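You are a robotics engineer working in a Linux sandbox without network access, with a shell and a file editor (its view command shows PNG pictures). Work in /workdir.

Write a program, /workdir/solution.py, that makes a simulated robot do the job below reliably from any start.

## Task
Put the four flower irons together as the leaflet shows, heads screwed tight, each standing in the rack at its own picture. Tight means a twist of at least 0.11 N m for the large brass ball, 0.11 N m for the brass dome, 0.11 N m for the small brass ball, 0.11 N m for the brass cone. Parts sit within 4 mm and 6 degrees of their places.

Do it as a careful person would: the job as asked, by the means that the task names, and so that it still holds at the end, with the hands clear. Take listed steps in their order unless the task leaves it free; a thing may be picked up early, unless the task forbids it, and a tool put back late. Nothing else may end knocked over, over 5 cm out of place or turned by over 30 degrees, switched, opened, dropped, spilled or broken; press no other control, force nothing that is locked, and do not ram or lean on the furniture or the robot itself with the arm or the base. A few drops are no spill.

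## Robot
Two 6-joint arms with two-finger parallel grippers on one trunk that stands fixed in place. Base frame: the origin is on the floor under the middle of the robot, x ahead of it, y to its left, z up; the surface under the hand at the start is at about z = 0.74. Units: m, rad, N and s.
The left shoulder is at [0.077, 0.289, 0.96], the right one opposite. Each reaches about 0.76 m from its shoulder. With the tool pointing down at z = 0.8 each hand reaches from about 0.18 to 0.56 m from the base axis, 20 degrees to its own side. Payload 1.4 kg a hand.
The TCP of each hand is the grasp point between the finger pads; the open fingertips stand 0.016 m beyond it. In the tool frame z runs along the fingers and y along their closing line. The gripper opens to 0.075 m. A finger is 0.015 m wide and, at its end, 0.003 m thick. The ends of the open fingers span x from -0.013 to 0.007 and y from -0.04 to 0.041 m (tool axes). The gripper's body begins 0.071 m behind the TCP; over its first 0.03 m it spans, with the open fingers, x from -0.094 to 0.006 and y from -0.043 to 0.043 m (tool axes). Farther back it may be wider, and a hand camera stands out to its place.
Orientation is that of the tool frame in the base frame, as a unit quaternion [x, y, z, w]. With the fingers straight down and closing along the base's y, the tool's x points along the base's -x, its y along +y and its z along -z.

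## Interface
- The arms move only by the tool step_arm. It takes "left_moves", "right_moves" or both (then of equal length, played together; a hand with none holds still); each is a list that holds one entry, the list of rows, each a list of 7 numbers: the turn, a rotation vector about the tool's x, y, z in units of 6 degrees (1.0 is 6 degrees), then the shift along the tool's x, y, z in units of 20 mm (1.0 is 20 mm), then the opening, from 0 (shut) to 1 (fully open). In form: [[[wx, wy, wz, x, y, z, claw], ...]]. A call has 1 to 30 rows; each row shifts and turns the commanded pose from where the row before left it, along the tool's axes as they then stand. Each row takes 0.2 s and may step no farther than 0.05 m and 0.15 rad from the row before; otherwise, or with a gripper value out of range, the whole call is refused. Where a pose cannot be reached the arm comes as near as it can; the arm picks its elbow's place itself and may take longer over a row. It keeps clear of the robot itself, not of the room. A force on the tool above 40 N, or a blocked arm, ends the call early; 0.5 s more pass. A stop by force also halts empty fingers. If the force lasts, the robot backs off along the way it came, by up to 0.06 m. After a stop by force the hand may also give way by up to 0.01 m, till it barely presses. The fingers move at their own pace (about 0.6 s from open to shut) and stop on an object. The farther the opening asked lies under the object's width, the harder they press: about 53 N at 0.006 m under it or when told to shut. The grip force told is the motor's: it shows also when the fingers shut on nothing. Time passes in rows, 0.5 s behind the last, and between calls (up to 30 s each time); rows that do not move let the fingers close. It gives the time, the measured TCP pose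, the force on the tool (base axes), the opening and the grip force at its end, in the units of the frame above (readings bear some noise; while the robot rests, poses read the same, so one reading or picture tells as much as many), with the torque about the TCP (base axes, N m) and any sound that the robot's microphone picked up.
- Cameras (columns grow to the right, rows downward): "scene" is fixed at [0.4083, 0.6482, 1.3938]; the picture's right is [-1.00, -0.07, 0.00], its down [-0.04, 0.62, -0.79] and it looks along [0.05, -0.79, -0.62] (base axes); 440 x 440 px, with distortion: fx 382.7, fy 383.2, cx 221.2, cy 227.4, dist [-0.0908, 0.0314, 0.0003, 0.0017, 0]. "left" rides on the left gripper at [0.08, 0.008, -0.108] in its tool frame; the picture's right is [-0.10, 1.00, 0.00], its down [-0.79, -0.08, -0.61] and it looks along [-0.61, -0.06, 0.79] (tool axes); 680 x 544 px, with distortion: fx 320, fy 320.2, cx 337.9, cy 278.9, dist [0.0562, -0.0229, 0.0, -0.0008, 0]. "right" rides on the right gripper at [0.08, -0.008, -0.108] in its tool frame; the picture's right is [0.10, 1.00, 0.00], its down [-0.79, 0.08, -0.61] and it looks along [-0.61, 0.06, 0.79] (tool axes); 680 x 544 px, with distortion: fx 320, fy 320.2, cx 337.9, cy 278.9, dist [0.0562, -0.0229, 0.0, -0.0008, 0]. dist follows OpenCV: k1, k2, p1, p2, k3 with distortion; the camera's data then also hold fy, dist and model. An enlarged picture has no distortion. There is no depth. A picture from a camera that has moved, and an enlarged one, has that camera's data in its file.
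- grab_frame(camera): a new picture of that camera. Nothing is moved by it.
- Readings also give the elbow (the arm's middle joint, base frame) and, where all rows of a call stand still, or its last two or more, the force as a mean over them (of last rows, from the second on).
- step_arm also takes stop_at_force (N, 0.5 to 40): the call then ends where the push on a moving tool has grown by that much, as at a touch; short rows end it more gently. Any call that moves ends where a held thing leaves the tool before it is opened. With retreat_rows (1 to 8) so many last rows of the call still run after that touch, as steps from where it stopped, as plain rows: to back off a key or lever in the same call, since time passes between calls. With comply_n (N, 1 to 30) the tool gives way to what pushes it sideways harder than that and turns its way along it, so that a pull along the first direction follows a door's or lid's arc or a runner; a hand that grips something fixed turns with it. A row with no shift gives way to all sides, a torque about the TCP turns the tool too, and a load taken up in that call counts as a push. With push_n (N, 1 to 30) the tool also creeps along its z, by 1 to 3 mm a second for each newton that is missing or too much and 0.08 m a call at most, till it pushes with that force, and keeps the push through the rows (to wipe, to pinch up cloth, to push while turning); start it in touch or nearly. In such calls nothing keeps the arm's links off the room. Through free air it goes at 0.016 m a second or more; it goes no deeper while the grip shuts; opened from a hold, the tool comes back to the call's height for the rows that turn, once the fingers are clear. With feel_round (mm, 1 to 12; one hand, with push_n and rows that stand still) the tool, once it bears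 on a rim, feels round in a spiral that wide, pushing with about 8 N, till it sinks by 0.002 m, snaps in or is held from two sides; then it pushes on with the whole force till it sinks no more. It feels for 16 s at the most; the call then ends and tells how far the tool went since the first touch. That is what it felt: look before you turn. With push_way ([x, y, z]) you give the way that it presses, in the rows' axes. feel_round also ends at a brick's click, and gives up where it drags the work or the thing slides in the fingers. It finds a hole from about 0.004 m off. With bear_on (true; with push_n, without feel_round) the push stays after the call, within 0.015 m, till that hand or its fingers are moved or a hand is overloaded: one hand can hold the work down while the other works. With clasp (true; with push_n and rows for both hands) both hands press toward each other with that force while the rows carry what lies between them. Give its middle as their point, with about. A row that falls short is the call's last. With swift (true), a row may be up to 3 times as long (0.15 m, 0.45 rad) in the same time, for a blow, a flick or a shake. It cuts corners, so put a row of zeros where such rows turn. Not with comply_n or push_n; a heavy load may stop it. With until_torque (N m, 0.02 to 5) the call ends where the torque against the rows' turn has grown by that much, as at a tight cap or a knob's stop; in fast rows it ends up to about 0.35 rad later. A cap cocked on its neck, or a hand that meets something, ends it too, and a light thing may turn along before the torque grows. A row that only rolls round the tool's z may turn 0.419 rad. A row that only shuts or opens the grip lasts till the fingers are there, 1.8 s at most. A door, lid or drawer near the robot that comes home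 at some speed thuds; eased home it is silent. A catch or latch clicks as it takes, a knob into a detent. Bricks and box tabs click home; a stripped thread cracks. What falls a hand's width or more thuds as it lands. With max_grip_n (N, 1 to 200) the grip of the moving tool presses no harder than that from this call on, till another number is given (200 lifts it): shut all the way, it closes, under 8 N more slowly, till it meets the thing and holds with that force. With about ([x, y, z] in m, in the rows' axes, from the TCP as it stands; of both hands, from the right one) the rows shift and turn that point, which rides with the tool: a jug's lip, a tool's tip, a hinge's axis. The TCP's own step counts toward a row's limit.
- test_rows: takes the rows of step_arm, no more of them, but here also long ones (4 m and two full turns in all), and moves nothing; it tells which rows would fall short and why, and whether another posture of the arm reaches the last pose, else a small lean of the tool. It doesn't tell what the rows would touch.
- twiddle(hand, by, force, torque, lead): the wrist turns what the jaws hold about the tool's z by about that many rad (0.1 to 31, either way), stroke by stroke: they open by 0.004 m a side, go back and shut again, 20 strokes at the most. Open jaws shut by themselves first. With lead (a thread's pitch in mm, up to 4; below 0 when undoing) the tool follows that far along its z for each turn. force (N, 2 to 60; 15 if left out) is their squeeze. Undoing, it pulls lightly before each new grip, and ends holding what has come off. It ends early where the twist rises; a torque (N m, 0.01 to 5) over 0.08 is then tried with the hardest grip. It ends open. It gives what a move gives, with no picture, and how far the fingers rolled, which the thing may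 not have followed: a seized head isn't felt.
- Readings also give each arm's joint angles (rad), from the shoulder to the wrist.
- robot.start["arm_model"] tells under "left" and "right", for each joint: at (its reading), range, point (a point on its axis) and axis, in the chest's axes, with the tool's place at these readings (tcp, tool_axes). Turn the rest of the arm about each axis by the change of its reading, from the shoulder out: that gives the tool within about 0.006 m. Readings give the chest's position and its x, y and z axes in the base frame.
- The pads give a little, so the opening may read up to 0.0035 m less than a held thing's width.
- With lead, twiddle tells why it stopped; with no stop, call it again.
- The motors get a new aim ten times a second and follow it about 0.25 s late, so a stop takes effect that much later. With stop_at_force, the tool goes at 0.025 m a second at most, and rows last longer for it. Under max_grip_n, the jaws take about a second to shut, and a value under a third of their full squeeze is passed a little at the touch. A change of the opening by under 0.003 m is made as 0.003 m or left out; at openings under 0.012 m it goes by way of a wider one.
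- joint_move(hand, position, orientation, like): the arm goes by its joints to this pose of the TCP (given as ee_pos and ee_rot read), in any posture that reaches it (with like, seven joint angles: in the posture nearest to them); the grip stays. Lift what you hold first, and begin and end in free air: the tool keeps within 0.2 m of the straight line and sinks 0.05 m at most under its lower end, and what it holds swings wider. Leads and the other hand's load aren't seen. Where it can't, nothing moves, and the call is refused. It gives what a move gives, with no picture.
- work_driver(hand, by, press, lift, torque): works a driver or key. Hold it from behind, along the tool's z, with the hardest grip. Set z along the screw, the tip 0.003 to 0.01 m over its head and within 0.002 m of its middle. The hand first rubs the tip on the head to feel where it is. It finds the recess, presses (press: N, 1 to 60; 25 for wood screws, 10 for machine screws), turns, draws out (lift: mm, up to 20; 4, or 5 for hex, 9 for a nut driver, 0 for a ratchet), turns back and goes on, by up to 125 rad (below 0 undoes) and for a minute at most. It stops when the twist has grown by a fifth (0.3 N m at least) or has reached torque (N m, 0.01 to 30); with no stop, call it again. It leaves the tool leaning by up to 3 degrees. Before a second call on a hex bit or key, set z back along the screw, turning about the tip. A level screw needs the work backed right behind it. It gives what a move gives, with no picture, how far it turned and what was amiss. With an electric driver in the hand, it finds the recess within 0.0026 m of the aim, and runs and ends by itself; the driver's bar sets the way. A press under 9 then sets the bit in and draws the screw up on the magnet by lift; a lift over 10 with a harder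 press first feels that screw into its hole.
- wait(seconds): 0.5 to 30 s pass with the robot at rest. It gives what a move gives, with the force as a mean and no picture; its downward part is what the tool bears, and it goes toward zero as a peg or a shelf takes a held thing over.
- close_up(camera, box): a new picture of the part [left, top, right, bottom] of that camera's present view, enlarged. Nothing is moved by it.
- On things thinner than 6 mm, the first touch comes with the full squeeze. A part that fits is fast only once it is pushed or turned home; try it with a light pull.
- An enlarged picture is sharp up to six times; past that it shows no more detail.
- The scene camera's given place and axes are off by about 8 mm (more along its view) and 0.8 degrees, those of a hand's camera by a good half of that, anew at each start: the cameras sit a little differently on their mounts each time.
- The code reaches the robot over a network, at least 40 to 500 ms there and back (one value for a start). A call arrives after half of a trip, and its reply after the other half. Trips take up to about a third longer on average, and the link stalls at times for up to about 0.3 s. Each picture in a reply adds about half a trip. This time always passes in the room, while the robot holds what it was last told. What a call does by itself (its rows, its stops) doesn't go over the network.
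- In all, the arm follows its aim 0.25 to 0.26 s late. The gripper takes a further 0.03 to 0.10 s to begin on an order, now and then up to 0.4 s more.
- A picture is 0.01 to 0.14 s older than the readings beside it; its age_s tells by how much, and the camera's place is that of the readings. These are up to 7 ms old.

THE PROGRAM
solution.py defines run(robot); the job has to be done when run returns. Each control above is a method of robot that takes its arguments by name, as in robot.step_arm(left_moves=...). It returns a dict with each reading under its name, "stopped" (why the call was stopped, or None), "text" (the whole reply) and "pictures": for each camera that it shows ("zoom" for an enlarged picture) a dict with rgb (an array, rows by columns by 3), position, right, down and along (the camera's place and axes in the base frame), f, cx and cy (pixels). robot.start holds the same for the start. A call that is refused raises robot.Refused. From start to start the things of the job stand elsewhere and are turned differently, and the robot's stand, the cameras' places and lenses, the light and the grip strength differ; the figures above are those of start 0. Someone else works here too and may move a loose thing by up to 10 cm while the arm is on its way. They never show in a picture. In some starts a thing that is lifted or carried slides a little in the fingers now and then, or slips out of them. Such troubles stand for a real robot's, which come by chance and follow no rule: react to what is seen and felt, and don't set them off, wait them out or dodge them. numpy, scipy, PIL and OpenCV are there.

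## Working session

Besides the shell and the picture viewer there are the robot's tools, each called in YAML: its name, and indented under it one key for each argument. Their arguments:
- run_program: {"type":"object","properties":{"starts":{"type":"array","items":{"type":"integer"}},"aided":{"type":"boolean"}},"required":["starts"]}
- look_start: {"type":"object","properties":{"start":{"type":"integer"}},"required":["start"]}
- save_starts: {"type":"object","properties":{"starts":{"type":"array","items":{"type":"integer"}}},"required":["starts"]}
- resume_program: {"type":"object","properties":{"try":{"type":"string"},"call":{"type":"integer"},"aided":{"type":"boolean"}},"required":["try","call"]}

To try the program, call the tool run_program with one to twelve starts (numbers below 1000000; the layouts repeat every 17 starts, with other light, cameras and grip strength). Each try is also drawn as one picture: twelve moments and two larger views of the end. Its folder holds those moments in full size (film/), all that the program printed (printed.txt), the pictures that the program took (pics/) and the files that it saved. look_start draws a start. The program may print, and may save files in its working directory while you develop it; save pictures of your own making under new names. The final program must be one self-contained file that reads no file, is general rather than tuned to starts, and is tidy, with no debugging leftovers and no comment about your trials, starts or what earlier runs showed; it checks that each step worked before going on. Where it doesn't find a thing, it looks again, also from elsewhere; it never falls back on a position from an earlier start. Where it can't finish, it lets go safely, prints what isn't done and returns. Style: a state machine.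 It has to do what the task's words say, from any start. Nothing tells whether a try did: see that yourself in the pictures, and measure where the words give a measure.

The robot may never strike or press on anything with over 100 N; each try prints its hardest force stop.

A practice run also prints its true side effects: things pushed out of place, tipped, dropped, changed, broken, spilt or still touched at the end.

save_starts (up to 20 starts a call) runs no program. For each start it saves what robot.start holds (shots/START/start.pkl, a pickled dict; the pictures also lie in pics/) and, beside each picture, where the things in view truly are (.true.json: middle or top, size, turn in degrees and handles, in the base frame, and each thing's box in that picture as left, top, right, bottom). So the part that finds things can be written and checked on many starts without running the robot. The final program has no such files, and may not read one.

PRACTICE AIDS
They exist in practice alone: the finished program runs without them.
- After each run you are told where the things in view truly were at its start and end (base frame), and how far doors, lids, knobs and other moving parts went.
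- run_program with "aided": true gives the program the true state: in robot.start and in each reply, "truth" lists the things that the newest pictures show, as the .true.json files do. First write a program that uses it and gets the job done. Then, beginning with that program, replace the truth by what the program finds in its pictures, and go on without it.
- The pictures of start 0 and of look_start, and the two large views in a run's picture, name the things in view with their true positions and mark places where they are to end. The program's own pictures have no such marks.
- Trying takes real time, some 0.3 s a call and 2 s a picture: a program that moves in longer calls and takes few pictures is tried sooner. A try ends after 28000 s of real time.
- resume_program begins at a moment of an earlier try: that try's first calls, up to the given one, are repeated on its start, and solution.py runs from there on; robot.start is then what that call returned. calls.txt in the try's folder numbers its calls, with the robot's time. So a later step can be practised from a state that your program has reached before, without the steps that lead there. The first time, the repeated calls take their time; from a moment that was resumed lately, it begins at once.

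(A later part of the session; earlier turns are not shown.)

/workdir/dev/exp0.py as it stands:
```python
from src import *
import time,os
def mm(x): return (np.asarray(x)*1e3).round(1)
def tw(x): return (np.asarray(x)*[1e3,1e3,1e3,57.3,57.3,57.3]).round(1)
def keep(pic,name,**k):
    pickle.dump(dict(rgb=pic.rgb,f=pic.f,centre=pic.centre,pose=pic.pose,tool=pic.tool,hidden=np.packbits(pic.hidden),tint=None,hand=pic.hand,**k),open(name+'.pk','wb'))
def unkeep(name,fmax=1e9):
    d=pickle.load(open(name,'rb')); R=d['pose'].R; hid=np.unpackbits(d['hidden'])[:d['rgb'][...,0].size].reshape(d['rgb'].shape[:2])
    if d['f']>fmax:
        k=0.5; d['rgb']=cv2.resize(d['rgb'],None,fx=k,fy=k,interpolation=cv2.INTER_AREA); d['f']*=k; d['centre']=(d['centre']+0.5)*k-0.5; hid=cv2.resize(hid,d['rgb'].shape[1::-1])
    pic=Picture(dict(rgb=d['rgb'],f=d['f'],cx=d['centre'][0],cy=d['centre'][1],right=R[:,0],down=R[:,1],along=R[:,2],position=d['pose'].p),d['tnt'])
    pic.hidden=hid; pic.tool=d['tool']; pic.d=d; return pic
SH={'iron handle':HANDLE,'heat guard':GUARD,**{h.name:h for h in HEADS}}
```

```bash
cd /workdir && cat src/j*.py && cat dev/harness.py 2>/dev/null || cat harness.py; cat solution.py
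```

```text
# ---------------------------------------------------------------- the job

class State(Enum):
    CALIBRATE = auto()
    SURVEY = auto()
    CHOOSE = auto()
    PICK = auto()
    SCREW = auto()
    PLACE = auto()
    INSPECT = auto()
    RECOVER = auto()
    LET_GO = auto()
    DONE = auto()


class Job:
    """The state machine. Each state is a method that returns the next state; trouble leads to RECOVER."""

    ATTEMPTS = 8

    def __init__(self, robot):
        self.bench = Bench(robot)
        self.finder = Finder(self.bench)
        self.handling = Handling(self.finder)
        self.step, self.setbacks = "set up", Counter()
        self.planner = self.move = self.lost_at = None
        self.calibrated = self.inspected = False

    def run(self, state=State.CALIBRATE):
        while state is not State.DONE:
            try:
                state = getattr(self, state.name.lower())()
            except Trouble as trouble:
                print(f"{self.step}: {trouble}")
                self.setbacks[self.step] += 1
                self.inspected = False
                if state is State.LET_GO:
                    break
                state = State.RECOVER if self.setbacks[self.step] < self.ATTEMPTS else State.LET_GO
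        print("Not done: " + "; ".join(self.undone()) if self.undone() else "All four irons stand in the rack.")

    @property
    def carrier(self):
        return next((arm for arm in self.bench.arms if arm.load), None)

    def holes(self):
        return [Seat.in_rack(self.bench.rack, hole) for hole in range(len(HEADS))]

    def lose(self, thing):
        """Have a thing searched for anew, beginning where it was last."""
        self.lost_at = thing.middle
        self.bench.forget(thing)

    def undone(self):
        if not self.calibrated:
            return ["everything"]
        faults = []
        for hole, shape in zip(self.holes(), HEADS):
            iron = hole.occupant
            if not iron:
                faults.append(f"no iron stands at the picture of the {shape.name}")
            elif not Seat.on_shaft(iron, GUARD).occupant:
                faults.append(f"the iron for the {shape.name} has no guard")
            elif not (iron.head and iron.head.tight):
                faults.append(f"the {shape.name} is not screwed tight")
        return faults

    def next_step(self):
        """The leaflet's first open step: its name, the things that could serve, their grips and their seat."""
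        holes = self.holes()
        for shape in (HANDLE, GUARD):
            seats = holes if shape is HANDLE else [Seat.on_shaft(hole.occupant, GUARD) for hole in holes]
            parts = [thing for thing in self.bench.all_of(shape) if not thing.bearer]
            empty = [seat for seat in seats if not seat.occupant]
            if empty:
                seat = max(empty, key=lambda one: sum(norm(one.pose.p - part.middle) for part in parts))
                return f"{shape.name} for the {HEADS[seats.index(seat)].name}", parts, shape.grips, seat
        for hole, shape in zip(holes, HEADS):
            iron = hole.occupant
            if not iron.head:
                return f"setting the {shape.name} on", self.bench.all_of(shape), shape.grips, Seat.on_shaft(iron, shape)
            if not iron.head.tight:
                return f"screwing the {shape.name} tight", [iron], IRON_GRIPS, hole
        return None

    def calibrate(self):
        bench = self.bench
        self.finder.locate_rack()
        votes = 0
        for arm in bench.arms:
            bench.park(bench.other(arm))
            votes += self.finder.calibrate(arm)
        if votes < 0:
            bench.calibration.turn_rack()
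            bench.rack.put(None, bench.calibration.rack())
        self.calibrated = True
        return State.SURVEY

    def survey(self):
        self.finder.survey(self.lost_at)
        return State.CHOOSE

    def choose(self):
        for arm in self.bench.arms:
            self.bench.park(arm)
        step = self.next_step()
        if not step:
            return State.DONE if self.inspected else State.INSPECT
        self.step, things, grips, seat = step
        if not things:
            raise Trouble("the part is not to be found")
        leeway = 2 * MM + min(self.setbacks[self.step], 3) * MM
        self.planner = Planner(self.bench, things[0].shape, grips, seat, leeway)
        self.move, self.inspected = self.planner.taking(things), False
        return State.PICK

    def pick(self):
        move, grips = self.move, self.planner.grips
        for _ in range(4):
            arm, thing = move.arm, move.thing
            if np.isinf(move.cost):
                self.lose(thing)
                raise Trouble(f"no grip brings the {thing.shape.name} to its seat")
            self.handling.approach(move, grips)
            pose = self.finder.find_again(arm, thing)
            if not thing.bearer:
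                if not pose:
                    self.lose(thing)
                    raise Trouble(f"the {thing.shape.name} is no longer where it lay")
                self.finder.note(thing, pose)
                move = self.planner.taking([thing], arm)
            elif not pose:
                raise Trouble("the iron is no longer where it stood")
            tool = move.tool.shifted(flat(pose.at(thing.shape.middle) - thing.middle))
            miss = backed(tool).minus(arm.pose)
            if move.arm is arm and np.isfinite(move.cost) and norm(miss[:3]) < 0.02 and norm(miss[3:]) < 16 * DEG:
                depth = self.planner.seat.depth if thing.bearer else 0
                self.handling.grasp(arm, thing, pose, tool, grips)
                self.handling.lift(arm, depth + Planner.HOVER)
                return State.SCREW if grips is IRON_GRIPS else State.PLACE
        raise Trouble(f"the hand does not get at the {move.thing.shape.name}")

    def screw(self):
        Screwing(self.finder, self.carrier).run()
        return State.PLACE

    def place(self):
        move = self.planner.leaving(self.carrier, self.planner.seat.bearer in self.bench.things)
        if np.isinf(move.cost):
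            raise Trouble(f"there is no place for the {move.thing.shape.name}")
        if move.place:
            self.handling.set_down(move)
            self.setbacks[self.step] += 1
        else:
            self.handling.mount(move, self.planner.seat)
        return State.CHOOSE if self.setbacks[self.step] < self.ATTEMPTS else State.LET_GO

    def inspect(self):
        """Check the rack and all that should be in it; search for what turns out to be missing."""
        self.finder.check_rack()
        for hole, shape in zip(self.holes(), HEADS):
            if self.finder.check_seat(hole, HANDLE):
                self.finder.check_iron(hole.occupant, shape)
        self.inspected = True
        if self.carrier:
            iron = self.carrier.load
            return State.SCREW if self.planner.grips is IRON_GRIPS and iron.head else State.PLACE
        return State.SURVEY if self.finder.missing() else State.CHOOSE

    def recover(self):
        self.bench.regain()
        for arm in sorted(self.bench.arms, key=lambda one: bool(one.load)):
            if arm.load:
                arm.shut(arm.load.shape.grips.force)
                if not arm.holds(arm.load.shape.grips.width):
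                    self.lose(arm.load)
            self.handling.withdraw(arm)
        return State.INSPECT if self.calibrated else State.CALIBRATE

    def let_go(self):
        """Give up: leave what is held on the table, and take the hands away."""
        self.recover()
        if self.carrier:
            self.handling.set_down(self.planner.leaving(self.carrier, False))
        for arm in self.bench.arms:
            self.bench.park(arm)
        return State.DONE


def run(robot):
    Job(robot).run()
"""dev harness: runs the src program with logging patched in"""
import sys; sys.path.insert(0,'/workdir/dev')
import src
from exp0 import *
import traceback
LOG=[None]; T0=time.time(); ST={'n':0,'truth':None,'t':0,'pic':0,'job':None,'ov':0}
def say(*a):
    if LOG[0] is None: LOG[0]=open('log.txt','w')
    print('%4d %6.1f'%(ST['n'],ST['t']),*a,file=LOG[0],flush=True)
def wrap_method(cls,name):
    def deco(f):
        old=getattr(cls,name)
        def new(self,*a,**k): return f(old,self,*a,**k)
        setattr(cls,name,new); return f
    return deco
@wrap_method(Link,'call')
def _(old,s,name,**k):
    r=old(s,name,**k); ST['n']+=1; ST['t']=r.get('time_s',ST['t'])
    if r.get('truth'):
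        ST['truth']=r['truth']
    if name not in('grab_frame','close_up'):
        extra=[l for l in r['text'].split('\n') if not l.startswith(('left_','right_','chest','time_s','left joints','right joints','truth'))]
        if extra: say('  #',name,[x[:200] for x in extra])
    return r
def small(im,w=340): return cv2.resize(im,(w,int(w*im.shape[0]/im.shape[1])),interpolation=cv2.INTER_AREA)
@wrap_method(Arm,'develop')
def _(old,s,data):
    p=old(s,data); p.n=ST['n']; p.tnt=s.tint; p.wid=s.width
    if ST.get('keep'): pickle.dump(dict(jpg=cv2.imencode('.png',p.rgb)[1],f=p.f,centre=p.centre,pose=p.pose,tool=p.tool,hidden=np.packbits(p.hidden),hand=p.hand,tnt=s.tint,joints=p.joints,swing=p.swing,truth=ST['truth']),open('p%04d.pk'%p.n,'wb'))
    return p
@wrap_method(Finder,'sight')
def _(old,s,arm,picture,shape,guess,doubt,thing=None,tries=1500):
    F=old(s,arm,picture,shape,guess,doubt,thing,tries); ST['ov']+=1
    mid=lambda P:P@Pose(p=shape.middle)
    d=mid(F.pose).minus(mid(guess)); d[3:]=rotvec(turning(guess.axis,F.pose.axis)) if shape is not RACK else d[3:]
    say('    fit#%d %s %s sup %.2f seen %.2f'%(ST['ov'],arm.name[0],shape.name,F.support,F.seen),tw(d))
    if ST.get('overlays',True):
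        im=overlay(picture,[(shape,F.pose)],in_front=s.bench.screens(arm,picture.pose.p,guess.at(shape.middle),[thing]))
        cv2.putText(im,'%d %s %.2f'%(ST['ov'],shape.name,F.support),(5,530),0,0.8,(0,255,255),2)
        cv2.imwrite('f%04d.jpg'%ST['ov'],im,[cv2.IMWRITE_JPEG_QUALITY,85])
    return F
def describe(t):
    P=t.pose; return '%s mid %s tilt %.0f head %.0f'%(t.shape.name,mm(t.middle),angle_between(P.axis,UP)/DEG,heading(P.axis)/DEG)
CONST={**{('s',x.name):x for x in [RACK,HANDLE,GUARD,*HEADS]},**{('g',x.name):x.grips for x in [HANDLE,GUARD,*HEADS]},('g','iron'):IRON_GRIPS}
class Pk(pickle.Pickler):
    def persistent_id(s,o):
        for k,v in CONST.items():
            if o is v: return k
class Unpk(pickle.Unpickler):
    def persistent_load(s,k): return CONST[tuple(k)]
def save_state(job,name,**extra):
    link=job.bench.arms[0].link; r=link.robot; link.robot=None; link.readings.pop('pictures',None)
    with open(name,'wb') as f: Pk(f).dump((job,dict(n=ST['n'],ov=ST['ov'],ALL=dict(ALL),**extra)))
    link.robot=r
def load_state(name,robot=None):
    job,d=Unpk(open(name,'rb')).load(); ST['n']=d['n']; ST['ov']=d['ov']; ALL.update(d['ALL'])
    if job.planner and not hasattr(job.planner.seat,'inside'): job.planner.seat.inside=0.0055
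    job.bench.link=job.bench.arms[0].link; job.bench.link.halted=getattr(job.bench.link,'halted',False)
    if robot:
        link=job.bench.arms[0].link; link.robot=robot; link.readings.update({k:v for k,v in robot.start.items() if k!='pictures'})
    return job,d

ALL={}
_old_call=Link.call
def _call(s,name,**k):
    r=_old_call(s,name,**k); note_truth(r.get('truth')); return r
Link.call=_call
def note_truth(T):
    for t in T or []:
        if t['name'] in SH or t['name']=='iron rack': ALL[(t['name'],round(t['centre'][0],2),round(t['centre'][1],2))]=t
def gauge(b):
    t=[t for t in ALL.values() if t['name']=='iron rack'][0]; P=b.rack.pose
    return P@Pose(spin(2,t['yaw']*DEG),t['centre'][:2]+[0.74]).inv()
def check_things(b):
    G=gauge(b); say('gauge',tw(G.minus(Pose())))
    for x in b.things[1:]:
        c=[t for t in ALL.values() if SH.get(t['name']) is x.shape]
        t=min(c,key=lambda t:norm(G.at(t['centre'])-x.middle))
        say('CHECK',describe(x),'err',mm(x.middle-G.at(t['centre'])),'true tilt',t['tilt'],'yaw',t['yaw'])


class Stop(Exception): pass
def frc(a): return 'F',np.round(a.reading('force'),1),'T',np.round(a.reading('torque'),2),'w %.1f'%(a.width*1e3)
def state_wrapper(name):
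    @wrap_method(Job,name)
    def _(old,s):
        ST['job']=s
        if name in('choose','screw','place','recover') and s.calibrated: save_state(s,'s%04d_%s.pkl'%(ST['n'],name),state=name.upper())
        say('STATE',name,'|',s.step,'| real %.0f'%(time.time()-T0))
        if ST.get('stop') and ST['stop'](s,name): raise Stop()
        try: r=old(s)
        except Trouble as e:
            say('TROUBLE',e,[(f.name,f.lineno) for f in traceback.extract_tb(e.__traceback__) if '/src/' in f.filename]); raise
        if name=='survey' and ALL:
            try: check_things(s.bench)
            except Exception as e: say('check failed',e)
        if name=='choose' and r is State.PICK: say('  plan',s.step,show_move(s.move))
        return r
for _n in State.__members__:
    if _n!='DONE': state_wrapper(_n.lower())
def show_move(m):
    h=m.thing.pose.inv()@m.tool
    return '%s cost %.1f %s tool %s tilt %.0f az %.0f place %s'%(m.arm.name,m.cost,describe(m.thing),mm(m.tool.p),angle_between(m.tool.axis,-UP)/DEG,heading(m.tool.axis)/DEG,m.place and mm(m.place.p))
def held(t): return 'foot %s slant %.1f side %.1f'%(mm(t.offset.p),angle_between(t.offset.axis,-UP)/DEG,np.arcsin(t.offset.axis[1])/DEG)
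@wrap_method(Planner,'leaving')
def _(old,s,*a):
    m=old(s,*a); say('  leaving',show_move(m)); return m
@wrap_method(Arm,'settle')
def _(old,s,goal,*a,**k):
    b=goal.minus(s.pose); r=old(s,goal,*a,**k); say('   settle',s.name[0],tw(b),'->',tw(goal.minus(s.pose)),*frc(s)); return r
@wrap_method(Arm,'nudge')
def _(old,s,goal,*a,**k):
    P=s.pose; r=old(s,goal,*a,**k); say('    nudge',s.name[0],'want',tw(goal.minus(P)),'got',tw(s.pose.minus(P)),*frc(s)[:2]); return r
@wrap_method(Arm,'glide')
def _(old,s,goal,*a,**k):
    P=s.pose; r=old(s,goal,*a,**k); say('    glide',s.name[0],'want',tw(goal.minus(P)),'miss',tw(goal.minus(s.pose)),*frc(s)[:2]); return r
@wrap_method(Arm,'shut')
def _(old,s,f):
    r=old(s,f); say('   shut',s.name[0],'%.0f'%f,'got',s.reading('gripper_force'),*frc(s)); return r
@wrap_method(Arm,'sweep')
def _(old,s,c):
    r=old(s,c); say('   sweep',s.name[0],len(c),'to',mm(s.pose.p),'miss',tw(s.errors.pose(c[-1]).minus(s.pose))); return r
@wrap_method(Finder,'in_hand')
def _(old,s,arm,*a):
    r=old(s,arm,*a); say('   in hand',held(arm.load)); return r
def true_of(shape,near):
    c=[t for t in ST['truth'] or [] if SH.get(t['name']) is shape or (shape is RACK and t['name']=='iron rack')]
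    return min(c,key=lambda t:norm(t['centre']-near),default=None)
@wrap_method(Finder,'measure')
def _(old,s,thing,seat):
    o,C,t=old(s,thing,seat); a,b=true_of(thing.shape,thing.middle),true_of(seat.bearer.shape,seat.bearer.middle); x=''
    if a and b:
        ref=np.array(b['centre'])+(spin(2,b['yaw']*DEG)@seat.point*[1,1,0] if seat.bearer.shape is RACK else 0)
        x='true mid-axis %s z %.1f tilt %s base tilt %s'%(mm(a['centre']-ref)[:2],a['centre'][2]*1e3,a['tilt'],b['tilt'])
    say('  MEASURE',mm(o),'sd',mm(np.sqrt(np.diag(C))),'tilt',(t/DEG).round(1)[:2],x); return o,C,t
for _c,_ns in((Handling,'approach grasp lift release set_down watch lead_in mount withdraw'),(Screwing,'hold_up lean turn_tight'),(Finder,'check_rack check_seat find_again')):
    for _n in _ns.split():
        def _mk(n):
            @wrap_method(_c,n)
            def _(old,s,*a,**k):
                say(' >',n); return old(s,*a,**k)
        _mk(_n)
@wrap_method(Screwing,'look')
def _(old,s,doubt):
    P=s.spot; got=[]; z=s.screwer.zoom
    s.screwer.zoom=lambda *a:(got.append(z(*a)),got[-1])[1]
    try: old(s,doubt)
    finally:
        del s.screwer.zoom; ST['ov']+=1
        if got and ST.get('overlays',True): cv2.imwrite('f%04d.jpg'%ST['ov'],overlay(got[0],[(s.head.shape,s.spot)]))
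    a,b=true_of(s.head.shape,s.spot.p),true_of(HANDLE,s.iron.middle)
    say('   look#%d'%ST['ov'],'moved',mm(P.local(s.spot.p)),'true',a and (a['centre'],a['tilt'],a['yaw']),b and (b['centre'],b['tilt'],b['yaw']),a and b and 'dist %.1f'%(1e3*norm(np.array(a['centre'])-b['centre'])))
@wrap_method(Screwing,'twist')
def _(old,s):
    r=old(s)
    if ST.get('tw')!=ST['n']:
        ST['tw']=ST['n']; a=true_of(s.head.shape,s.spot.p)
        say('  TWIST %.3f'%r,'turn %.0f'%(s.stance[0]/DEG),'scr %.3f hold %.3f'%(s.spot.axis@s.screwer.reading('torque'),-s.spot.axis@s.holder.reading('torque')),*frc(s.screwer)[:2],'w %.1f'%(s.screwer.width*1e3))
    return r
def main(robot,resume=None,**flags):
    ST.update(flags,record=True)
    try:
        if robot.start['time_s']>1: resume=find_pickle(robot)
        if resume:
            job,d=load_state(resume,robot); job.run(State[d['state']])
        else: Job(robot).run()
    except Stop: say('stopped')
    except Exception: say(traceback.format_exc()); print(traceback.format_exc())
    say('END real %.0f'%(time.time()-T0))
def find_pickle(robot):
    t=robot.start['time_s']
    if ST.get('pickle'): return ST['pickle']
    for lg in sorted(glob.glob('/workdir/runs/*/log.txt'),reverse=True):
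        for l in open(lg):
            w=l.split()
            if len(w)>3 and w[2]=='STATE' and -0.3<t-float(w[1])<6:
                f=os.path.dirname(lg)+'/s%04d_%s.pkl'%(int(w[0]),w[3])
                if os.path.exists(f):
                    r=Unpk(open(f,'rb')).load()[0].bench.arms[0].link.readings
                    if all(norm(np.array(r[k])-robot.start[k])<0.004 for k in('left_ee_pos','right_ee_pos') if k in robot.start): print('resumed',f); return f
    raise Exception('no pickle at %s'%t)
_fit=src.fit
def _rec(shape,guess,cov,pictures,in_front=(),tries=1500):
    F=_fit(shape,guess,cov,pictures,in_front,tries); p=pictures[0]
    if ST.get('record') and hasattr(p,'tnt') and not isinstance(shape,Fingers):
        with open('fits.pkl','ab') as f: Pk(f).dump(dict(shape=shape,guess=guess,cov=cov,front=in_front,tries=tries,n=p.n,ov=ST['ov']+1,told=p.told,f=p.f,centre=p.centre,pose=p.pose,tool=p.tool,tint=p.tnt,width=p.wid,hand=p.hand,out=F.pose,support=F.support,step=ST['job'].step))
    return F
src.fit=_rec
def load_fits(run):
    out=[]
    with open('/workdir/runs/%s/fits.pkl'%run,'rb') as f:
        while True:
            try: out.append(Unpk(f).load())
            except EOFError: break
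    idx={}
    for j in glob.glob('/workdir/runs/%s/pics/*.json'%run):
        d=json.load(open(j)); idx[(*d['position'],d['f'],d['cx'])]=j[:-4]+'png'
    for d in out: d['file']=idx.get((*d['told'].p,d['f'],d['centre'][0])); d['run']=run
    return out
def fit_picture(d):
    p=loadpic(d['file'],d['tint']); p.pose,p.tool=d['pose'],d['tool']; p.hidden|=Fingers(d['width']).shadow(p,p.tool); return p
import sys; sys.path.insert(0,'/workdir/dev')
from harness import *
def run(robot):
    N=[0]
    def stop(s,n):
        N[0]+=n=='recover'
        return N[0]>=5
    main(robot,stop=stop)
```

```bash
cd /workdir && cat src/e*.py src/h*.py
```

```text
# ---------------------------------------------------------------- the arms

class Link:
    """The robot's calls, and its newest readings."""

    def __init__(self, robot):
        self.robot, self.readings, self.halted = robot, dict(robot.start), False

    def call(self, name, **arguments):
        try:
            reply = getattr(self.robot, name)(**arguments)
        except self.robot.Refused as refusal:
            raise Trouble(f"{name} was refused: {refusal}") from None
        self.readings.update(reply)
        return reply


class Arm:
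    """One arm: moves its tool to true poses, works its fingers and takes its pictures."""

    OPEN, LINK_BALLS = 0.075, 8
    BAND = np.array([2.0, 5.5, 3.0, 3.0, 3.0, 3.5]) * 1e-3
    STIFFNESS = np.array([80, 80, 80, 10, 10, 10])
    FINGER = MM * np.array([(x, r, z, r) for z, r, xs in (
        (14, 2, (5, 0, -4)), (8, 2.5, (5, -3, -11)), (0, 3, (4, -7, -18)), (-10, 4, (3, -12, -27)),
        (-22, 5.5, (2, -18, -38)), (-36, 8, (-1, -26, -52)), (-52, 12, (-5, -30, -55, -82))) for x in xs])
    BODY = MM * np.array([(x, y, -73.5, 14) for x in (-82, -57, -31, -6) for y in (-32, -11, 11, 32)]
                         + [(-44, 0, z, 31) for z in (-110, -135, -160, -185)]
                         + [(86, 0, -118, 20), (50, 0, -130, 12), (15, 0, -135, 12)])

    def __init__(self, link, name):
        self.link, self.name, self.side = link, name, 1 if name == "left" else -1
        self.chain = Chain(link.readings["arm_model"][name], np.array(link.readings["chest position"]))
        self.errors = Errors(self.chain)
        self.q, self.swing = self.chain.angles(self.reading("joint angles")), 0.0
        self.aim, self.slack, self.claw = self.q, np.zeros(6), 1.0
        self.riders, self.weight = [], 0.0
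        self.update()
        self.find_fingers(link.readings["pictures"][name])

    def reading(self, what):
        return self.link.readings[f"{self.name}_{what}"]

    def update(self):
        q = self.chain.angles(self.reading("joint angles"))
        told = self.chain.pose(q).p
        q = q + np.linalg.pinv(self.chain.twists(q, told)[:3]) @ (self.reading("ee_pos") - told)
        self.swing = float(np.clip(self.swing + (q[0] - self.q[0]) / (0.1 * DEG), -1, 1))
        self.q = q

    @property
    def pose(self):
        return self.errors.pose(self.q, self.swing)

    @property
    def width(self):
        return self.reading("grip_width")

    @property
    def load(self):
        return self.riders[0] if self.riders else None

    def holds(self, width):
        return -4 * MM < self.width - width < 2.5 * MM

    def bulk(self, q, width):
        """Centres and radii of balls that fill the arm at these readings, those of the long links last."""
        finger = self.FINGER + [0, width / 2, 0, 0]
        hand = np.r_[finger, finger * [1, -1, 1, 1], self.BODY]
        _, points, axes = self.chain.frames(q)
        shoulder, elbow, wrist, centre = (points[..., k, :] for k in (1, 2, 3, 4))
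        links = [centre - 0.062 * axes[..., 4, :], centre, wrist]
        links += [elbow + share * (wrist - elbow) for share in (0.8, 0.6, 0.4, 0.2, 0)]
        links += [elbow + share * (shoulder - elbow) for share in (0.25, 0.5)]
        centres = np.concatenate([self.errors.pose(q).each(hand[:, :3]), np.stack(links, -2)], -2)
        return centres, np.r_[hand[:, 3], 0.033, 0.033, np.full(self.LINK_BALLS, 0.042)]

    def droop(self, q):
        """How far the load's weight pulls the soft joints from their command."""
        tool, points, axes = self.chain.frames(q)
        return self.weight * np.cross(axes, tool.p[..., None, :] - points)[..., 2] / self.STIFFNESS

    def play(self, path, **options):
        """Take the command along a path of joint readings, and let the arm come to rest."""
        path = np.r_[[self.aim], path, path[-1:]]
        poses = self.chain.pose(path)
        steps = poses[:-1].inv() @ poses[1:]
        rows = np.c_[rotvec(steps.R) / (6 * DEG), steps.p / 0.02, np.full(len(path) - 1, self.claw)]
        for first in range(0, len(rows), 30):
            reply = self.link.call("step_arm", **{f"{self.name}_moves": [rows[first:first + 30].tolist()]}, **options)
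            self.update()
            if reply["stopped"] or "out of reach" in reply["text"]:
                self.link.halted = True
                raise Trouble(reply["stopped"] or f"the {self.name} hand fell short")
        for change in np.diff(path, axis=0):
            self.slack = np.clip(self.slack + change, -self.BAND, self.BAND)
        self.aim = path[-1]

    def regain(self):
        """A halt changes the commands of both arms: give this one a known command again, where it is."""
        self.update()
        self.aim, self.slack = self.q + self.droop(self.q), np.zeros(6)
        tool = self.chain.pose(self.aim)
        with suppress(Trouble):
            self.link.call("joint_move", hand=self.name, position=tool.p.tolist(), like=self.reading("joint angles"),
                           orientation=Rotation.from_matrix(tool.R).as_quat().tolist())
        self.update()

    def paced(self, path, pace, turn):
        """A dense path thinned to rows of at most this shift and turn, eased at both ends."""
        poses = self.chain.pose(path)
        steps = poses[:-1].inv() @ poses[1:]
        cost = np.maximum(np.linalg.norm(steps.p, axis=1) / pace, np.linalg.norm(rotvec(steps.R), axis=1) / turn)
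        run = np.r_[0, np.cumsum(np.maximum(cost, np.abs(np.diff(path, axis=0)).max(1) / 0.2) + 1e-9)]
        count = int(np.ceil(run[-1]))
        lengths = np.r_[0.3, 0.7, np.ones(count - 2), 0.7, 0.3] if count > 2 else np.ones(count)
        marks = np.cumsum(lengths) / lengths.sum() * run[-1]
        return np.array([np.interp(marks, run, column) for column in path.T]).T

    def sweep(self, corners):
        """Move the joints in straight lines through these readings; more gently with a load."""
        corners = np.r_[[self.aim], corners + self.droop(corners)]
        pace, turn = (0.025, 0.10) if self.load else (0.04, 0.135)
        self.play(np.concatenate([self.paced(np.linspace(a, b, 40), pace, turn) for a, b in zip(corners, corners[1:])]))

    def readings_for(self, poses):
        path, room = self.errors.solve(stack(poses))
        if room[1:].min() < min(room[0], 0.005):
            raise Trouble(f"the {self.name} hand cannot reach there")
        return path

    def follow(self, poses, pace=0.02, turn=0.13):
        """Move the tool through true poses, the command leading by the joints' friction."""
        path, slack, commands = self.readings_for(poses), self.slack, [self.aim]
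        for change, q in zip(np.diff(path, axis=0), path[1:]):
            slack = np.clip(slack + 2 * change, -self.BAND, self.BAND)
            commands.append(q + slack + self.droop(q))
        self.play(self.paced(np.array(commands), pace, turn))

    def glide(self, goal, pace=0.008):
        """Move the tool in a straight line to a true pose."""
        start = self.pose
        self.follow([start.towards(goal, share) for share in np.linspace(0, 1, 12)], pace, 0.08)

    def nudge(self, goal, pace=0.004):
        """Move the command by as much as the tool is from a near goal, taking up the joints' slack."""
        start, shares = self.pose, np.linspace(0, 1, 8)
        path = self.readings_for([start.towards(goal, share) for share in shares])
        change = path[-1] - path[0]
        take_up = np.clip(np.abs(change) / 1.5e-3, 0, 1) ** 2 * (self.BAND * np.sign(change) - self.slack)
        path = path + self.droop(path)
        self.play(self.paced(self.aim + path - path[0] + 0.7 * np.outer(np.minimum(2 * shares, 1), take_up), pace, 0.04))

    def settle(self, goal, within=1.2 * MM, tries=4):
        """Correct the tool till it is read at the goal; tells how far off it still is."""
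        for _ in range(tries):
            miss = goal.minus(self.pose)
            if norm(miss[:3]) < within and norm(miss[3:]) < 1.2 * DEG:
                break
            self.nudge(goal)
        return norm(goal.p - self.pose.p)

    def bear(self, weight):
        """Take up a weight from what it rests on, or hand it over."""
        before = self.droop(self.q)
        self.weight, slack = weight, self.slack
        self.play(self.paced(np.linspace(self.aim, self.aim + self.droop(self.q) - before, 4), 0.006, 0.04))
        self.slack = slack

    def open(self, width):
        self.claw = float(np.clip(width / self.OPEN, 0, 1))
        self.play([self.aim])

    def shut(self, force):
        self.claw = 0.0
        self.play([self.aim], max_grip_n=force)

    def develop(self, data):
        """A picture, placed by the newest readings and the calibration."""
        picture = Picture(data, self.tint)
        self.update()
        picture.hand, picture.joints, picture.swing, picture.tool = self.name, self.q, self.swing, self.pose
        picture.pose = picture.tool @ self.lens
        picture.hidden |= Fingers(self.width).shadow(picture, picture.tool)
        return picture

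    def look(self):
        return self.develop(self.link.call("grab_frame", camera=self.name)["pictures"][self.name])

    def zoom(self, points, margin):
        """An enlarged picture that holds these points with a margin (m) round them."""
        local = (self.pose @ self.lens).local(points)
        depth = np.maximum(local[:, 2:], 0.03)
        uv = np.clip(local[:, :2] / depth * self.focal + self.centre, 0, self.size)
        half = np.ptp(uv, axis=0) / 2 + margin * self.focal / depth.min()
        least = max(1 / 6, 0.2 * MM * self.focal / depth.min())
        half = np.clip((half / self.centre).max(), least, 0.95) * self.size / 2
        middle = np.clip((uv.min(0) + uv.max(0)) / 2, half, self.size - half)
        box = np.rint(np.r_[middle - half, middle + half]).tolist()
        return self.develop(self.link.call("close_up", camera=self.name, box=box)["pictures"]["zoom"])

    def sees(self, cameras, points):
        """Which points each of these camera poses has in the part of its picture that is free of the fingers."""
        local = cameras.inv().each(points)
        uv = local[..., :2] / np.maximum(local[..., 2:], 1e-3) * self.focal + self.centre
        return np.all((uv > [0.08, 0.05] * self.size) & (uv < [0.92, 0.40] * self.size), -1)

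    def find_fingers(self, data):
        """Learn the picture's tint, and where the camera sits, from the open fingers."""
        colours = log_colours(np.ascontiguousarray(data["rgb"]), 1)
        rows, cols = colours.shape[:2]
        body = colours[int(0.82 * rows):int(0.95 * rows), int(0.3 * cols):int(0.7 * cols), 1:]
        self.tint = np.median(body, (0, 1)) + [0.13, 0.035]
        picture = Picture(data, self.tint)
        picture.pose = self.chain.pose(self.q).inv() @ picture.told
        found = fit(Fingers(self.width), Pose(), spread(4 * MM, 0.4 * DEG), [picture], tries=3000)
        self.lens = found.pose.inv() @ picture.pose
        self.focal, self.centre, self.size = picture.f, picture.centre, picture.size


# ---------------------------------------------------------------- planning grips

class Seat:
    """Where a part belongs: a point of a thing and its depth under the mouth.

    The mouth catches the part from some way aside, and holds it once it is some way inside.
    """

    def __init__(self, bearer, point, depth=0.0, catch=2.1 * MM, inside=3.5 * MM):
        self.bearer, self.point, self.depth = bearer, np.array(point, float), depth
        self.mouth, self.catch, self.inside = self.point + UP * depth, catch, inside

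    @staticmethod
    def in_rack(rack, hole):
        return Seat(rack, [Rack.HOLES_X[hole], 0, Rack.FLOOR], Rack.TOP - Rack.FLOOR, 3 * MM, 5.5 * MM)

    @staticmethod
    def on_shaft(handle, shape):
        height = Handle.SHOULDER if shape is GUARD else Handle.THREAD_START
        return Seat(handle, UP * height, HANDLE.length - height)

    @property
    def pose(self):
        return self.bearer.pose @ Pose(p=self.point)

    @property
    def occupant(self):
        return next((thing for thing in self.bearer.riders if norm(thing.offset.p - self.point) < 0.01), None)


class Move:
    """A tool pose at which an arm takes a thing or, with a place for it, lets go of it."""

    def __init__(self, cost, arm, thing, tool, place=None):
        self.cost, self.arm, self.thing, self.tool, self.place = cost, arm, thing, tool, place


def backed(tool, far=0.035):
    """Where the hand comes from to take a part, and goes when it has let go."""
    return tool.shifted(far * unit(0.4 * UP - tool.axis))


class Planner:
    """Chooses arms and grips that bring a kind of part to a seat, with stops on the table if need be."""

    HOVER, STOP, DIRECT = 0.022, 6, 10

    def __init__(self, bench, shape, grips, seat, leeway):
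        self.bench, self.shape, self.grips, self.seat, self.leeway = bench, shape, grips, seat, leeway

    def spaces(self, without):
        return [Space(self.bench, arm, [*without, *self.bench.arms]) for arm in self.bench.arms]

    def rate(self, space, tools, depth=0.0):
        """The cost of each tool pose (ways by turns), from which the hand must lift the part or back away."""
        cost = np.full(tools.p.shape[:-1], np.inf)
        way, turn = np.nonzero(np.abs(tools.R[..., 2, 1]) < 0.35)
        tools, shut, wide = tools[way, turn], self.grips.width, self.grips.opening
        poses = stack([tools, tools, backed(tools), tools.shifted(UP * (depth + self.HOVER))])
        q, room = space.arm.errors.solve(poses)
        keep, gap = np.flatnonzero(room.min(0) > 0.05), np.ones(len(way))
        for readings, width in zip(q, (wide, shut, wide, shut)):
            gap[keep] = np.minimum(gap[keep], space.clearance(readings[keep], width, far=0.015))
            keep = keep[gap[keep] > -self.leeway]
        cost[way[keep], turn[keep]] = (0.12 / room.min(0)[keep] + 2.5 * np.exp(-gap[keep] / (4 * MM))
                                       + q[0, keep, 4:] ** 2 @ [0.8, 0.15] + 3 * np.abs(tools.R[keep, 2, 1]))
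        return cost

    def stops(self, without):
        """Poses on bare parts of the table in which the part could be left for a new grip."""
        table, others = self.bench.table, [thing for thing in self.bench.things if thing not in without]
        free = (self.bench.heights() == 0) & ~table.under(others, 0.01)
        room, inside = (cv2.distanceTransform(np.uint8(mask), cv2.DIST_L2, 3) * Table.CELL
                        for mask in (free, table.proven))
        merit = (room > 0.025) * (inside > 0.02) * (np.minimum(room, 0.06) + 0.03 - 0.03 * table.cells[..., 0])
        for _ in range(8):
            place = table.cells[np.unravel_index(merit.argmax(), merit.shape)]
            if merit.max() <= 0:
                return
            merit[np.linalg.norm(table.cells - place, axis=2) < 0.08] = 0
            for tilt in self.shape.rests[:3]:
                for bearing in np.arange(0, 360, 45 if tilt else 360) * DEG:
                    pose = self.shape.resting(place, tilt, bearing)
                    if room[table.index(pose.at(self.shape.skin))].min() > 0.007:
                        yield pose

    def places(self, spaces, stops):
        """For the seat and these stops: the costs by arm and way to grip, and the cost from there to the seat."""
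        costs = np.array([[self.rate(space, pose @ self.grips.tools, depth).min(1) for space in spaces]
                          for pose, depth in [(self.seat.pose, self.seat.depth), *((stop, 0) for stop in stops)]])
        steps = np.array([(costs + cost + self.grips.cost).min((1, 2)) for cost in costs]) + self.STOP
        return costs, dijkstra(steps, indices=0)

    def take(self, thing, near, direct):
        spaces, tools = self.spaces([thing]), thing.pose @ self.grips.tools
        here = np.array([self.rate(space, tools, self.seat.depth if thing.bearer else 0) for space in spaces])
        if near:
            turn = np.arccos(np.clip((np.einsum("wtij,ij->wt", tools.R, near.pose.R) - 1) / 2, -1, 1))
            here += np.minimum(6 * turn + 60 * np.linalg.norm(backed(tools).p - near.pose.p, axis=2), 3)
            here[1 - self.bench.arms.index(near)] += 3
        costs, onward = self.places(spaces, [] if direct or np.isinf(here).all() else self.stops(thing.family()))
        total = here + ((costs + onward[:, None, None]).min(0) + self.grips.cost)[..., None]
        side, way, turn = np.unravel_index(total.argmin(), total.shape)
        return Move(total.min(), self.bench.arms[side], thing, tools[way, turn])

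    def taking(self, things, near=None):
        """The best way to take one of these things toward the seat; a hand that is near is preferred as it stands."""
        moves = [self.take(thing, near, True) for thing in things]
        if min(move.cost for move in moves) > self.DIRECT + 2 * bool(near):
            moves += [self.take(thing, near, False) for thing in things if not thing.bearer]
        return min(moves, key=lambda move: move.cost)

    def leaving(self, arm, to_seat):
        """The best place and tool pose for what an arm holds, as it lies in the fingers; no place means the seat."""
        thing = arm.load
        spaces = self.spaces(thing.family())
        space, turns = spaces[self.bench.arms.index(arm)], np.arange(0, 360, 5) * DEG
        held = Pose(spin(2, turns[None]), np.zeros((1, len(turns), 3))) @ thing.offset.inv()
        cost = self.rate(space, self.seat.pose @ held, self.seat.depth)[0]
        move = Move(cost.min() if to_seat else np.inf, arm, thing, (self.seat.pose @ held)[0, cost.argmin()])
        if move.cost > self.DIRECT + self.STOP:
            stops = list(self.stops(thing.family()))
            for pose, rest in zip(stops, np.minimum(self.places(spaces, stops)[1][1:], 100)):
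                cost = self.rate(space, pose @ held)[0] + rest
                if cost.min() < move.cost:
                    move = Move(cost.min(), arm, thing, (pose @ held)[0, cost.argmin()], pose)
        return move
```

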